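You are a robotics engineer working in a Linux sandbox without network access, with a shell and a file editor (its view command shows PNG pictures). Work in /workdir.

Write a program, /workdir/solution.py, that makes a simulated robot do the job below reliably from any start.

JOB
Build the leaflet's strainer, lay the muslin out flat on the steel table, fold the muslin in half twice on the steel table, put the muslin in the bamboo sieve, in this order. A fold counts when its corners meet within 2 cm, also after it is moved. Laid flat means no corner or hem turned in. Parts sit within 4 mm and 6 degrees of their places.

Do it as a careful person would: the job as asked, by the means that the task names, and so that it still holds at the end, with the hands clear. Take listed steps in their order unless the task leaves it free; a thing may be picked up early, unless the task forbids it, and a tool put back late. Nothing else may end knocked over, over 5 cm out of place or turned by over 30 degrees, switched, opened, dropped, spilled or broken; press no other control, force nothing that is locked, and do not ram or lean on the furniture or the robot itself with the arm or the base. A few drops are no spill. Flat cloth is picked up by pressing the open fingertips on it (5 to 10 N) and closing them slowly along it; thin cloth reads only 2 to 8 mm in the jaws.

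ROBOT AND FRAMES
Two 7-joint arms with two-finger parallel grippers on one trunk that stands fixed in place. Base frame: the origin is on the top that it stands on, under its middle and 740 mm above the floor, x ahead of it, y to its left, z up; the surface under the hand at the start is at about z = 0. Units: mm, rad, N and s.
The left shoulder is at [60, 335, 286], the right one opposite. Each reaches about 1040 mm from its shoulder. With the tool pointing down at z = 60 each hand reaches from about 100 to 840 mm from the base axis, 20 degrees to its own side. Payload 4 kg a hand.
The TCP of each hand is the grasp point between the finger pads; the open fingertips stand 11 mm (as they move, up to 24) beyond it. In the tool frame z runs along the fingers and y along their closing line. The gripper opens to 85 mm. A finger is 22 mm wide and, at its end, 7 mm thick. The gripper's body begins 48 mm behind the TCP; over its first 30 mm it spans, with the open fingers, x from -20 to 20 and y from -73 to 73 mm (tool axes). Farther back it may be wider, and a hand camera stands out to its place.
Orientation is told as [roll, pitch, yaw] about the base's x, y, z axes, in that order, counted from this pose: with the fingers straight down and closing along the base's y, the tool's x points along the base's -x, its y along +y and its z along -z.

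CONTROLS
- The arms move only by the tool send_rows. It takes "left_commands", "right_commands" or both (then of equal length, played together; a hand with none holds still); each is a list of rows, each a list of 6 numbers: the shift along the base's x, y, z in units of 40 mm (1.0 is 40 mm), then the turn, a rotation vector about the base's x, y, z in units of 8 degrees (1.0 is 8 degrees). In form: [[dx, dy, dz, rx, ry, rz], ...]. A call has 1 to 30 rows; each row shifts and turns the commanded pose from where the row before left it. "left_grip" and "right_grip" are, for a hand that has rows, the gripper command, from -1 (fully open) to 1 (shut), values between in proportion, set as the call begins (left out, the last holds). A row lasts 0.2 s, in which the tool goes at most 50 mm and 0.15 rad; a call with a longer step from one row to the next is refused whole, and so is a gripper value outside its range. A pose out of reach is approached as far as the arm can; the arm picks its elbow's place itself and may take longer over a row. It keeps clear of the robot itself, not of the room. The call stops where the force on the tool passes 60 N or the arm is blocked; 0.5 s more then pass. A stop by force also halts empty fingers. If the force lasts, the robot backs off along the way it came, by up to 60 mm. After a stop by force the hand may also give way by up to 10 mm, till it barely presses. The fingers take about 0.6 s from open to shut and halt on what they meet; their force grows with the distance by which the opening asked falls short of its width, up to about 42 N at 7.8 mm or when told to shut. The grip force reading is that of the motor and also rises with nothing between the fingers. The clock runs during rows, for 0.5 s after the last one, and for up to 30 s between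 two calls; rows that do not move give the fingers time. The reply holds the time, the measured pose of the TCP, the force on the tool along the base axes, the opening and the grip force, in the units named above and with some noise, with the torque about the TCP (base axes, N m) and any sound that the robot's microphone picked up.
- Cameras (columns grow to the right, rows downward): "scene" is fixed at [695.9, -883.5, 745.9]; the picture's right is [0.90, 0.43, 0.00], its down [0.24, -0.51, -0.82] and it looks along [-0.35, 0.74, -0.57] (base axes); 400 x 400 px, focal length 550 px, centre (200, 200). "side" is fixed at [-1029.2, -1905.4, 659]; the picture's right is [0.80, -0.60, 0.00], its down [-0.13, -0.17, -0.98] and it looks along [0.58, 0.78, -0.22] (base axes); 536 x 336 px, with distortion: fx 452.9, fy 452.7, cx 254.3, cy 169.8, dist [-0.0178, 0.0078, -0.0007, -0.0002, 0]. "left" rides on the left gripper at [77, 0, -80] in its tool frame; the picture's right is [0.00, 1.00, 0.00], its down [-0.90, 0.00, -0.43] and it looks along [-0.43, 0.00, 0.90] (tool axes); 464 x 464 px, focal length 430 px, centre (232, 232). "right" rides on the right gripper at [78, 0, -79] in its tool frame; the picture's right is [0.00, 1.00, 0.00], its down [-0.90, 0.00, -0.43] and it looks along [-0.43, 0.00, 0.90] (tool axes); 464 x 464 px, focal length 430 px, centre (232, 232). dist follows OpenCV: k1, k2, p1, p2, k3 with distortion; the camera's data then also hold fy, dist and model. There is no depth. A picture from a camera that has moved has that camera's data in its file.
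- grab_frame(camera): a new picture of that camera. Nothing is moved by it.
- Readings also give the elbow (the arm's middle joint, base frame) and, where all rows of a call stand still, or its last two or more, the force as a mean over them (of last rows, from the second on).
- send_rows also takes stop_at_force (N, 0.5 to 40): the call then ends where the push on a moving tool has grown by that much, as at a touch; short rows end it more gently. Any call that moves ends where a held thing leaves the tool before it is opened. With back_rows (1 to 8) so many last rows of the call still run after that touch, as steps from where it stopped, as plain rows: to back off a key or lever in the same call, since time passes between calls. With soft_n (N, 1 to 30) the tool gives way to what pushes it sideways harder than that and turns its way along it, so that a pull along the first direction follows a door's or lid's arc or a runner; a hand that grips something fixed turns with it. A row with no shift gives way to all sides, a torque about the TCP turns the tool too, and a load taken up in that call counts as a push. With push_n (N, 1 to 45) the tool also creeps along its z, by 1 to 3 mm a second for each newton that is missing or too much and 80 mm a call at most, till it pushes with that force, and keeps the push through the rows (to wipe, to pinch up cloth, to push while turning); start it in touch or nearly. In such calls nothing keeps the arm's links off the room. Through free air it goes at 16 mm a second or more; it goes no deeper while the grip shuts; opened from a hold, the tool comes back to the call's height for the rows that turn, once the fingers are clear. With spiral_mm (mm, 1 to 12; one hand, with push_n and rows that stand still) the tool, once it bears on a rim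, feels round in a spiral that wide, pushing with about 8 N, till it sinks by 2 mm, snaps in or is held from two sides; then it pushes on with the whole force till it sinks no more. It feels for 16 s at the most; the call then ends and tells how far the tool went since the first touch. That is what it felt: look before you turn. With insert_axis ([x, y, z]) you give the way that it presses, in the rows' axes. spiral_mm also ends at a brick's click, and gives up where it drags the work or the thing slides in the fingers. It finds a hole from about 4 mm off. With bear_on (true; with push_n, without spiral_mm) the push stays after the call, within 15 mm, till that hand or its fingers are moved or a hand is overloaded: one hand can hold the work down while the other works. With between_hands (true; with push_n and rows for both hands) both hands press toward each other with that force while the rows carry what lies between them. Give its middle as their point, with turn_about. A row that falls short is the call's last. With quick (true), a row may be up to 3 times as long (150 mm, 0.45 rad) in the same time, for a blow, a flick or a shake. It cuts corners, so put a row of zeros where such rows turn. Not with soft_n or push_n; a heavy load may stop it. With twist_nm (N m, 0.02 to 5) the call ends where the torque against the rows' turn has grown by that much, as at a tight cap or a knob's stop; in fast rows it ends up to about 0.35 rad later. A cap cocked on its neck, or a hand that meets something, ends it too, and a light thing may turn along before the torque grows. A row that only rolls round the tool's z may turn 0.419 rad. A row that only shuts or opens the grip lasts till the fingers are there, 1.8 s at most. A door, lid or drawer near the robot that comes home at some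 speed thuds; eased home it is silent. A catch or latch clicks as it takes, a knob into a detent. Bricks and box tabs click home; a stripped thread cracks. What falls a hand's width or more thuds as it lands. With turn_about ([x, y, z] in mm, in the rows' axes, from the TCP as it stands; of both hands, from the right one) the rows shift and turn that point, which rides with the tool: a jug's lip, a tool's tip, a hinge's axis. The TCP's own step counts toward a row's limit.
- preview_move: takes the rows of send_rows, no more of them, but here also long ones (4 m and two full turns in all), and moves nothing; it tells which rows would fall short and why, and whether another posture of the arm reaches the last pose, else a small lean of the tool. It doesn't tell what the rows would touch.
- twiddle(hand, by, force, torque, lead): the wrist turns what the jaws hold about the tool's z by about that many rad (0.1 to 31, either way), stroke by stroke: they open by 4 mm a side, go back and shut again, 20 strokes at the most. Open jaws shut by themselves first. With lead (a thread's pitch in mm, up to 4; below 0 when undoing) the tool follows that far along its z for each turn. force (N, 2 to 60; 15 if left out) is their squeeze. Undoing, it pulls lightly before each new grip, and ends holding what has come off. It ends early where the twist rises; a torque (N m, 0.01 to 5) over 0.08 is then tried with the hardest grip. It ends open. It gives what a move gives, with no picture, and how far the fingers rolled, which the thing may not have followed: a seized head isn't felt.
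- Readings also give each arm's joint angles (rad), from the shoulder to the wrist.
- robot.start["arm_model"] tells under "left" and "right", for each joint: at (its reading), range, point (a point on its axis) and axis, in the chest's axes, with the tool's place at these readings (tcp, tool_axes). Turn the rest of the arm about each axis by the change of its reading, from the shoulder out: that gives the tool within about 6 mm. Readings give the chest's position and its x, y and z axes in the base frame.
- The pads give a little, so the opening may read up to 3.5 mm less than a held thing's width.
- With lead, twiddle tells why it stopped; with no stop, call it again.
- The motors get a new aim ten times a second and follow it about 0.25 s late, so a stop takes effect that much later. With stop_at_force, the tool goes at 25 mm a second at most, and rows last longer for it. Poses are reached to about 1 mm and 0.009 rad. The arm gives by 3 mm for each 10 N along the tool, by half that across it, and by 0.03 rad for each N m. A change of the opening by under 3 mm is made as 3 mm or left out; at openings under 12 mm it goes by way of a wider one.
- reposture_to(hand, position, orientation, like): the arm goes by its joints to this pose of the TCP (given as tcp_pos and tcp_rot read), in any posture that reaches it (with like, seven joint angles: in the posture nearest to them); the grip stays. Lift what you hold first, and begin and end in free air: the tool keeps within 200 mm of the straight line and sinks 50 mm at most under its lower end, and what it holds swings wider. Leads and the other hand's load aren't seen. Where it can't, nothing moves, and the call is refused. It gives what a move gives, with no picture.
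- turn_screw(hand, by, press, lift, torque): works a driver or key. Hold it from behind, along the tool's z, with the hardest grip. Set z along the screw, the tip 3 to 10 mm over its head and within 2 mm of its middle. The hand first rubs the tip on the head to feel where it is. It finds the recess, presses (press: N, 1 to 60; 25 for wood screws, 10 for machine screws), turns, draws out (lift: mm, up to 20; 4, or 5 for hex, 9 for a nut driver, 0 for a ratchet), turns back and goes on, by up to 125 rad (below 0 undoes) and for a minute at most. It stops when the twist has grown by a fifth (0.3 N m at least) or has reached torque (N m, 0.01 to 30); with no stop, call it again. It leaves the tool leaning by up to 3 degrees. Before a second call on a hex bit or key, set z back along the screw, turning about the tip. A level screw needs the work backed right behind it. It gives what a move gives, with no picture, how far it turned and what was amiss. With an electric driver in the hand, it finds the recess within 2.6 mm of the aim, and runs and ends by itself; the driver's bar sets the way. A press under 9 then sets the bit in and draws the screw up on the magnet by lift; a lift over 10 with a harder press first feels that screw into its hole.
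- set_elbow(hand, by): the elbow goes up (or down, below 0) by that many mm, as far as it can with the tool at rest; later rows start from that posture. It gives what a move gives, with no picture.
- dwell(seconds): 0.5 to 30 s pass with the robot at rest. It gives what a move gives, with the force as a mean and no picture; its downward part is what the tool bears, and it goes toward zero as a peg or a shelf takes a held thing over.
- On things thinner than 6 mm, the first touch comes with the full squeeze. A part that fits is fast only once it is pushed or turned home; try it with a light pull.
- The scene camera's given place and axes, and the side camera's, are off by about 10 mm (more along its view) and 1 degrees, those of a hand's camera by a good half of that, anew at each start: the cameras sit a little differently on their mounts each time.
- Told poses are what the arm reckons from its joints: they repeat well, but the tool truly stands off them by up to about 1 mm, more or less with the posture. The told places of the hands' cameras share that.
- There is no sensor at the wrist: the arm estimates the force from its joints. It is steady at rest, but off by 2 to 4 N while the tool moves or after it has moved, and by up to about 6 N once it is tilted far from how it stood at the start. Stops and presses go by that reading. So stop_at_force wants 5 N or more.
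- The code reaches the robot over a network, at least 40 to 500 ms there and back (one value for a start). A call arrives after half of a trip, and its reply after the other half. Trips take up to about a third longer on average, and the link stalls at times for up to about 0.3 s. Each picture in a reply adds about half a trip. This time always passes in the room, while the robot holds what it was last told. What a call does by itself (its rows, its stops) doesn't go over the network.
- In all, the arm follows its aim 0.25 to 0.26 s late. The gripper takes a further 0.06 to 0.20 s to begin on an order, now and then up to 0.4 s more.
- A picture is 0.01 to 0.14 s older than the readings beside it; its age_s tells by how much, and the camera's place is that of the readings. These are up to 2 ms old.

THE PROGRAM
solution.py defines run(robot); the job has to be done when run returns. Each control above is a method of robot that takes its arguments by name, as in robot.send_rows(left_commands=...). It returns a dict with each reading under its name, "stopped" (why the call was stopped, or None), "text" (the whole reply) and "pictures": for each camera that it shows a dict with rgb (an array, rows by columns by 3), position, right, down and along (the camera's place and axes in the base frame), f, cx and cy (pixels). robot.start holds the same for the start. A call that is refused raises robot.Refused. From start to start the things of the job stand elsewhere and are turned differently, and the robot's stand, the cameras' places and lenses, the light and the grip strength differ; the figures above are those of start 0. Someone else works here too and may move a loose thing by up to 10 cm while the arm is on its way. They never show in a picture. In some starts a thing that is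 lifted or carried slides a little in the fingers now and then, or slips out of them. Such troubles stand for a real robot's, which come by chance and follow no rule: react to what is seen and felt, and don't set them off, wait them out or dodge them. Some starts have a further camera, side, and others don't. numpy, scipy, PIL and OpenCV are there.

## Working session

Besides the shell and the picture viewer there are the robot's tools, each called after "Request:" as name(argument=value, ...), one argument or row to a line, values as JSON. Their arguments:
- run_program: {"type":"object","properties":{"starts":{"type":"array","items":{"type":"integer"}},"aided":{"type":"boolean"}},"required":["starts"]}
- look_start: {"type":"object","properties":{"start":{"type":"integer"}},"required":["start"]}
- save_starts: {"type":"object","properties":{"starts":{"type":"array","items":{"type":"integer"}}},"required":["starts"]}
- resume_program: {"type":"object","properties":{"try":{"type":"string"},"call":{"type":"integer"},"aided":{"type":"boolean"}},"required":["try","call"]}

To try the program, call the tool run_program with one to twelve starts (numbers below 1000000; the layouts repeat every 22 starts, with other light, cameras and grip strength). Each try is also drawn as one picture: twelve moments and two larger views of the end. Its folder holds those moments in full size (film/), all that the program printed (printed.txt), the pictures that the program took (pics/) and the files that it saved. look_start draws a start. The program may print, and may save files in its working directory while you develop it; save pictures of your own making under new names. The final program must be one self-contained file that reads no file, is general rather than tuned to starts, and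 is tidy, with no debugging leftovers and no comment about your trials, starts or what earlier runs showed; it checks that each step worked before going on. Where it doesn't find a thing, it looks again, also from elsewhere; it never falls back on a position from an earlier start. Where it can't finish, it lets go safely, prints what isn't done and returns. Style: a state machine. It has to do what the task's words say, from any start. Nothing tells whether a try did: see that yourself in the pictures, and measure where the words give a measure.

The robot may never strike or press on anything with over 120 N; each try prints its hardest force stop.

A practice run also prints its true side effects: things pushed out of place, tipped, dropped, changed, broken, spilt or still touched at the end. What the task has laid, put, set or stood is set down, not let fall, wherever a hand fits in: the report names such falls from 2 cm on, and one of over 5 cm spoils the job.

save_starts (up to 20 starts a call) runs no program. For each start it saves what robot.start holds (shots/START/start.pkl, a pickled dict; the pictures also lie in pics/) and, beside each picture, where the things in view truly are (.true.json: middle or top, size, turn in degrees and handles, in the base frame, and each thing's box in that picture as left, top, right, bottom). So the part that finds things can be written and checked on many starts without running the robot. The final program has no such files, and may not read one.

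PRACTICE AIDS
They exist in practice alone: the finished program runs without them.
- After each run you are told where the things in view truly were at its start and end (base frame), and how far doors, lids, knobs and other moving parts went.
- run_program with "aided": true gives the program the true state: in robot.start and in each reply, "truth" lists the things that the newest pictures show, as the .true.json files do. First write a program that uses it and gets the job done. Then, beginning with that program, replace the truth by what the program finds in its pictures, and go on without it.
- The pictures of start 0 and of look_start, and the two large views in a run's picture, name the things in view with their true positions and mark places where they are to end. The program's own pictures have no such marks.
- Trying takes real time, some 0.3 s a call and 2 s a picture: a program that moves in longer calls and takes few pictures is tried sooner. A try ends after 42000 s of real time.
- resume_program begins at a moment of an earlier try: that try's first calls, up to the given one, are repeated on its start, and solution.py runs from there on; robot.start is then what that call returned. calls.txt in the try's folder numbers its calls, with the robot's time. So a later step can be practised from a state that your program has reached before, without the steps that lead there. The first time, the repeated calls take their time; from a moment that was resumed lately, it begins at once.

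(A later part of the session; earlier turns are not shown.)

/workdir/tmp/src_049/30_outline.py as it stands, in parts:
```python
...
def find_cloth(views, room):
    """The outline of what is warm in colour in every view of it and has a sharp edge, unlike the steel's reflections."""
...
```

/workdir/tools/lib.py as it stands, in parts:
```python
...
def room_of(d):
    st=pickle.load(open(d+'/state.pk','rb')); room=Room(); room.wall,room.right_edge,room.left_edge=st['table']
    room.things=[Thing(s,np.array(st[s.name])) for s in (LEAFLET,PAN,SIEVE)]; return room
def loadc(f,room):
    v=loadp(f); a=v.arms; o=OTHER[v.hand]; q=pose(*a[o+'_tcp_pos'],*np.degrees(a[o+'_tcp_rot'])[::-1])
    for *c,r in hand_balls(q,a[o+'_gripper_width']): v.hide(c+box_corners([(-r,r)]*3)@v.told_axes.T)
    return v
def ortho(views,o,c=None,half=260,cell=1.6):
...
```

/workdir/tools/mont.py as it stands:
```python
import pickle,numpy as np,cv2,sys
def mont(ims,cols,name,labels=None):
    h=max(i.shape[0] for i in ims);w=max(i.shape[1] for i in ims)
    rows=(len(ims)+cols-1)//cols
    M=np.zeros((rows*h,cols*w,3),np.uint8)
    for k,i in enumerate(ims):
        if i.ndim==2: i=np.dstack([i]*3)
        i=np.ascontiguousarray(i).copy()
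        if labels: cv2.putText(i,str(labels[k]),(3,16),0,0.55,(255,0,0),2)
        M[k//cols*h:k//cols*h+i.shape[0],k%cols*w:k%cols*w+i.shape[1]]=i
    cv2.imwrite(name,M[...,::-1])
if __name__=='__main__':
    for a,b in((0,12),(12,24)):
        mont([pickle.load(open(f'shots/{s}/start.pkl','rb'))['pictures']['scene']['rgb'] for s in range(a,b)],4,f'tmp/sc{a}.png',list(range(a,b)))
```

View /workdir/tmp/v.png

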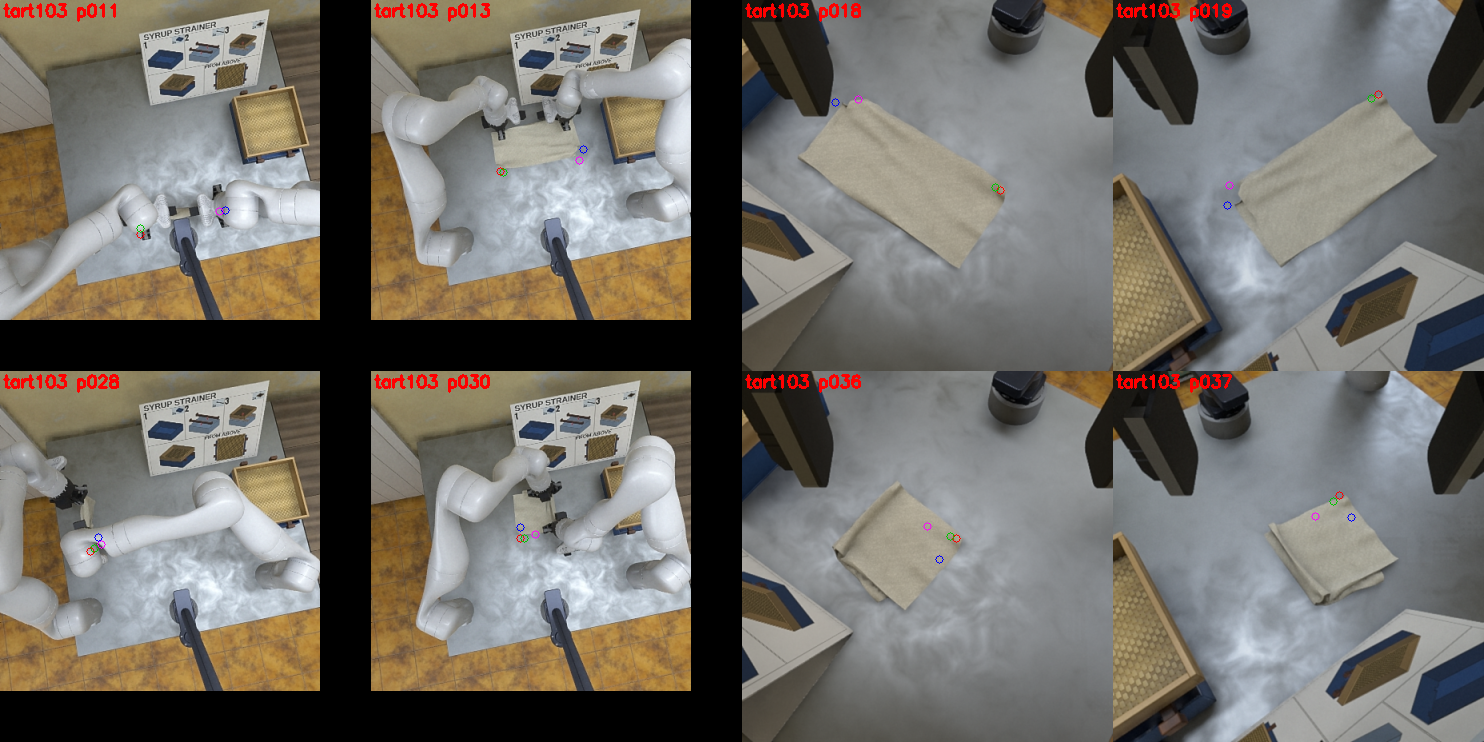

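```bash
cd /workdir && python3 tools/fs.py 047 mj | grep -v "TU\|^==" | cut -c1-330; echo; python3 tools/fs.py 048 mjs | grep "FO0\|TU" | cut -c1-200
```

```text
 395 FO0 bite=26 rel=0 ahead=18 press=0 |b l2(-6,23,11)r3(16,-2,2) w1.5,0.0 !s now the measured one L0.94 SM
 300 FO0 bite=26 rel=0 ahead=18 press=1 |b l1(4,7,18)r2(3,26,1) w1.9,1.6 |u l0(42,17,9)l1(25,2,5)r2(2,13,32)r3(22,1,1) |s l1(30,56,1)r2(51,-30,21)r3(10,38,1) L0.42[81,94,188]
 335 FO1 bite=26 rel=1 ahead=18 press=0 |b l1(6,-22,1) w1.6,1.9 |u l0(-13,7,4)l1(6,-41,5)l2(28,18,4) |s l0(1,-26,6)l2(35,-8,8)r1(15,-48,6) L0.24[38,51,68,70,85,94]
 320 FO0 bite=26 rel=1 ahead=8 press=0 |b l0(5,24,7)r1(-6,18,1) w2.3,2.3 |u l0(22,23,5)l3(57,25,7)r1(19,10,7)r2(55,21,7) |s l0(29,-15,5)l3(64,-14,7)r1(21,51,7) L0.46[36,40]
 355 FO1 bite=26 rel=0 ahead=8 press=1 |b r1(2,-13,7)r2(-9,25,7) w2.7,3.0 |u r0(27,-19,5)r1(41,-19,5)r2(15,22,21)r3(29,20,8) !ell short of its place L0.22[13,19,39,40,45,50]
 301 FO0 bite=26 rel=0 ahead=18 press=1 |b l2(-8,23,10)r3(7,22,16) w1.6,2.1 |u l1(19,23,11)l2(11,25,19)r0(31,29,4)r3(26,20,3) |s l1(21,34,25)r0(57,-13,2) L0.47[139,165,169]
 336 FO1 bite=26 rel=2 ahead=18 press=0 |b l2(-31,27,28)r1(-23,5,10) w2.1,2.3 |u l0(-45,45,1)l2(23,47,8)r1(-9,9,32) L0.28[69,86,141,146,194]
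 281 FO0 bite=26 rel=2 ahead=8 press=1 |b l3(-2,25,12)r0(-3,30,5) w1.6,1.6 |u l2(16,25,10)l3(26,20,11)r0(29,36,13)r1(22,19,3) L0.47[11,21]
 306 FO1 bite=26 rel=0 ahead=18 press=1 |b l0(-14,16,13)l1(3,9,3) w2.3,2.1 |u l0(33,15,16)l1(13,4,13)l2(34,20,10)l3(29,31,10) L0.24[8,12,17,23,27,31]
 364 FO0 bite=26 rel=2 ahead=18 press=0 |b l1(-1,11,10)r2(-5,20,9) w1.9,1.9 |u l0(18,16,1)l1(28,15,1)r2(20,22,1)r3(28,22,9) |s L0.48[8,9]
 396 FO1 bite=26 rel=2 ahead=18 press=1 |b l2(-10,14,3)l3(-10,22,8) w2.9,2.9 |u l0(71,5,1)l2(71,19,27)l3(32,17,27) L0.25[11,28,29,39,49,53]
 409 FO0 bite=26 rel=2 ahead=8 press=1 |b l3(-4,28,18)r0(10,26,5) w2.0,2.8 |u l2(40,26,7)l3(57,17,2)r0(37,24,5)r1(34,11,3) |s L0.44[44,49]
 448 FO1 bite=26 rel=1 ahead=8 press=0 |b r2(-35,-41,11)r3(-23,5,1) w1.6,2.4 |u l2(-44,-7,25)r0(48,25,4)r1(-3,19,2)r3(-2,15,19)
 275 FO0 bite=26 rel=1 ahead=18 press=1 |b l1(2,13,14)r2(-10,25,1) w2.1,2.1 |u l0(44,26,7)l1(46,13,3)r2(15,29,11)r3(24,25,1) !s now the measured one L0.49[25,41]
 304 FO1 bite=26 rel=1 ahead=18 press=0 |b l0(-14,5,8)l1(22,24,2) w2.8,2.3 |u l0(32,4,7)l1(-47,-19,7)l2(30,21,10)l3(6,33,1) |s l0(33,1,9)l1(-47,-19,7)l2(29,23,10)l3(6,33,1) L0.25[21,27,42,77,83,89]
 400 FO0 bite=26 rel=1 ahead=8 press=0 |b l3(-14,11,1)r2(-4,25,1) w1.6,1.6 |u l0(54,26,13)l3(39,18,17)r1(66,24,14)r2(48,16,19) |s r1(72,-18,13)r2(66,-22,7) L0.48[9,17]
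 432 FO1 bite=26 rel=1 ahead=8 press=1 |b l1(-10,20,13)l2(-5,15,7) w2.4,2.4 |u l0(49,28,8)l1(47,12,23)l2(61,14,11)l3(46,12,15) |s l0(56,3,9)l1(56,-15,22)l2(68,-12,11)l3(53,-14,15) L0.24[8,16,17,18,19,22]
 366 FO0 bite=26 rel=0 ahead=18 press=1 |b l1(-6,25,11)r2(-11,21,10) w2.1,2.1 |u l0(29,26,1)l1(20,19,11)r2(23,18,13)r3(22,19,11) |s L0.49[7,14]
 398 FO1 bite=26 rel=0 ahead=8 press=0 |b l2(-7,27,4)l3(-9,20,6) w2.3,1.6 |u l0(26,33,1)l1(22,22,8)l2(35,19,25)l3(23,13,16) L0.25[12,14,17,22,26,29]

 201 FO0 |b l2(-7,23,1)r3(-3,29,18) w1.8,1.8 |u l1(20,31,1)l2(16,32,19)r0(27,40,1)r3(12,18,2) L0.49[13,23]
 269 TU |b r0(7,39,1)l3(27,1,1) w0.0,1.5 !ot between the fingers L0.93 SM L0.95 SM L0.95
 332 TU |b r1(26,-2,1)l0(-7,33,1) w1.2,1.5 |u r1(-16,-0,3)l0(12,29,7) L0.97 SM L0.98
 378 FO0 |b l0(-5,28,6)r1(8,17,24) w1.5,1.5 |u l0(17,15,20)l3(16,35,14)r1(18,29,6)r2(18,26,6) L0.49[4,18]
 158 TU |b l2(2,32,5)r1(1,33,1) w0.0,1.1 !ot between the fingers L0.72
 172 TU |b l2(-1,32,1)r1(-4,32,1) w1.5,1.5 |u l2(25,28,1)r1(-7,29,21) L0.94 SM L0.95
 208 FO0 |b r1(1,23,18)l2(-6,35,1) w1.5,1.5 |u r0(24,32,7)r1(15,28,4)l2(21,31,11)l3(23,34,12) L0.49[4,10]
 138 TU |b r2(-2,34,3)l1(-3,32,1) w0.0,1.2 !ot between the fingers L0.84 SP w2.0,2.0 L0.95 SM L0.95
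 182 FO0 |b r0(1,29,7)l3(2,30,1) w2.8,1.6 |u r0(13,28,19)r1(30,24,2)l2(27,25,1)l3(0,25,17) L0.48[20,24]
 143 TU |b r2(-1,33,1)l1(1,34,1) w1.2,1.5 |u r2(21,24,12)l1(10,36,8) L0.92 SM L0.96
 196 FO0 |b r1(-3,26,10)l2(-3,31,9) w2.0,1.5 |u r0(27,28,8)r1(19,17,7)l2(9,26,5)l3(22,30,5) L0.49[10,11]
 154 TU |b l3(10,28,16)r2(-4,35,1) w0.0,1.5 !ot between the fingers L0.72
 168 TU |b l3(-5,32,1)r2(-11,30,1) w0.0,2.3 !ot between the fingers L0.81
 182 TU |b l3(-4,33,1)r2(-19,31,1) w1.5,2.3 |u l3(20,35,4)r2(32,43,16) L0.9 SM L0.9 SM L0.89 SM L0.9
 286 TU |b l3(-3,33,2)r0(8,-4,1) w1.5,1.1 |u l3(13,31,16)r0(9,59,3) L0.95 SM L0.96
 323 FO0 |b r0(-2,23,2)l3(-13,31,7) w1.5,1.5 |u r0(10,26,2)r1(19,21,1)l2(45,33,3)l3(13,22,32) L0.49[10,11]
 155 TU |b r2(0,34,1)l1(2,32,1) w1.1,1.5 |u r2(13,27,5)l1(-9,19,20) L0.97
 178 FO0 |b l1(-1,30,14)r2(-9,26,5) w1.1,1.5 |u l0(39,21,1)l1(27,25,2)r2(15,22,6)r3(21,30,10) L0.49[9,13]
 167 TU |b r1(-0,35,5)l0(7,32,1) w1.6,1.6 |u r1(9,33,1)l0(18,31,4) L0.92 SM L0.95 SM L0.96
 218 FO0 |b l0(-3,33,1)r1(-4,28,1) w1.6,1.6 |u l0(19,33,14)l3(15,30,3)r1(17,14,19)r2(28,28,1) L0.48[17,26]
 168 TU |b l0(-3,27,1)r3(-9,23,3) w0.8,1.6 |u l0(13,24,2)r3(8,23,16) L0.95 SM L0.96 SM L0.31 SP w1.6,2.0 L0.69 SP w2.4,1.6 L0.76 SM L0.75 SM L0.79 SM L0.82 SM L0.95 SM
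 129 TU |b r2(2,32,1)l1(1,34,1) w3.2,1.2 !s now the measured one L0.77
 147 TU |b r2(-4,32,1)l1(-6,33,1) w1.2,1.6 |u r2(6,36,5)l1(29,30,6) L0.96
 170 FO0 |b l1(-18,22,2)r2(-4,26,2) w2.0,1.6 |u l0(45,15,5)l1(8,20,21)r2(7,24,5)r3(19,29,1) L0.51[12,26]
 235 TU |b l3(34,36,2)r2(5,26,1) w0.3,1.6 !ot between the fingers L0.89 SM L0.93 SM L0.93 SM L0.93
 330 FO0 |b r1(14,14,1)l0(-3,31,1) w1.6,1.6 |u r1(-0,18,14)r2(33,32,1)l0(5,28,18)l3(27,23,1) L0.48[27,38]
 146 TU |b l2(-1,33,1)r1(-1,33,1) w0.8,1.2 |u l2(25,22,13)r1(18,31,21) L0.94 SM L0.96 SM L0.96
 194 FO0 |b l3(4,21,15)r0(-2,29,6) w1.6,1.6 |u l2(33,27,8)l3(23,19,7)r0(14,28,15)r1(13,29,15) !s now the measured one L0.49[5,10]
```

```bash
cd /workdir && grep -n "^STACKS\|^END_INSET" tmp/src_046/*.py | cut -c1-220; for d in runs/046*; do grep -q "rel h" $d/log.txt && { echo $d; grep -B8 -A6 "rel p " $d/log.txt | grep "rel \|pinched" | cut -d']' -f2- | cut -c1-120; }; done; grep -h "rel j" runs/048*/log.txt | head -3
```

```text
tmp/src_046/60_courses.py:9:END_INSET = 24       # and how far from that edge's ends
tmp/src_046/60_courses.py:22:STACKS = (Stack((HEM, HEM), 34, 2, 2.5, 33), Stack((HEM, 156), 40, 3, 4.5, 36), Stack((158, 155), 41, 4, 8, 0))
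runs/046_start59
 rel m 0(145,77,8) 1(150,54,12) 2(-144,81,5) 3(-147,88,7)
 pinched [7.6, 3.9]
 rel p 0(135,76,8) 1(136,54,13) 2(-133,75,5) 3(-137,83,6)
 rel h 0(39,10,5) 1(35,38,40) 2(-20,61,35) 3(12,-7,1)
 rel s 0(-126,-14,1) 1(-118,47,5) 2(-136,69,1) 3(-165,3,14)
runs/046_start61
 rel m 0(-136,105,1) 1(-126,80,12) 2(145,46,17) 3(140,86,1)
 pinched [2.4, 6.5]
 rel p 0(-123,106,1) 1(-110,81,12) 2(138,42,17) 3(133,83,1)
 rel h 0(-12,113,47) 1(-16,92,72) 2(11,45,31) 3(11,76,32)
 rel s 0(-131,100,1) 1(-110,79,15) 2(-122,40,1) 3(-119,60,1)
runs/046_start64
 rel m 0(151,-74,7) 1(152,-39,1) 2(-147,-48,7) 3(-154,-76,1)
 pinched [2.3, 2.3]
 rel p 0(137,-73,7) 1(137,-37,1) 2(-132,-47,5) 3(-141,-74,1)
 rel h 0(17,-60,29) 1(15,-43,43) 2(-14,-57,45) 3(-3,-76,36)
 rel s 0(-36,-53,1) 1(-6,-16,1) 2(-130,-58,1) 3(-87,-77,1)
runs/046_start65
runs/046_start67
```

```bash
cd /workdir && cat > tools/ort.py <<'E'
# ort.py COLS HALF CELL run:lookindex ...
exec(open('/workdir/tools/lib.py').read())
ims=[];lab=[]
for a in sys.argv[4:]:
    d,j=a.split(':'); d=glob.glob(f'/workdir/runs/{d}')[0]; room=room_of(d)
    l=[l for l in open(d+'/log.txt') if ' LOOK ' in l][int(j)]; n=int(l[1:].split()[0]); k=int(l.split('LOOK ')[1].split()[0])
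    VS=[loadc(x,room) for x in [x for x in sorted(glob.glob(d+'/p*.pkl')) if int(x.split('/p')[-1][:-4])<=n][-k:]]
    o=find_cloth(VS,room); ims.append(ortho(VS,o,half=float(sys.argv[2]),cell=float(sys.argv[3]))); lab.append(d[-8:]+':'+str(n))
mont(ims,int(sys.argv[1]),'/workdir/tmp/v.png',lab)
E
python3 tools/ort.py 4 150 0.85 049_start{100,102,103,105,96,97,106,107}:0
```

```text
(no output)
```

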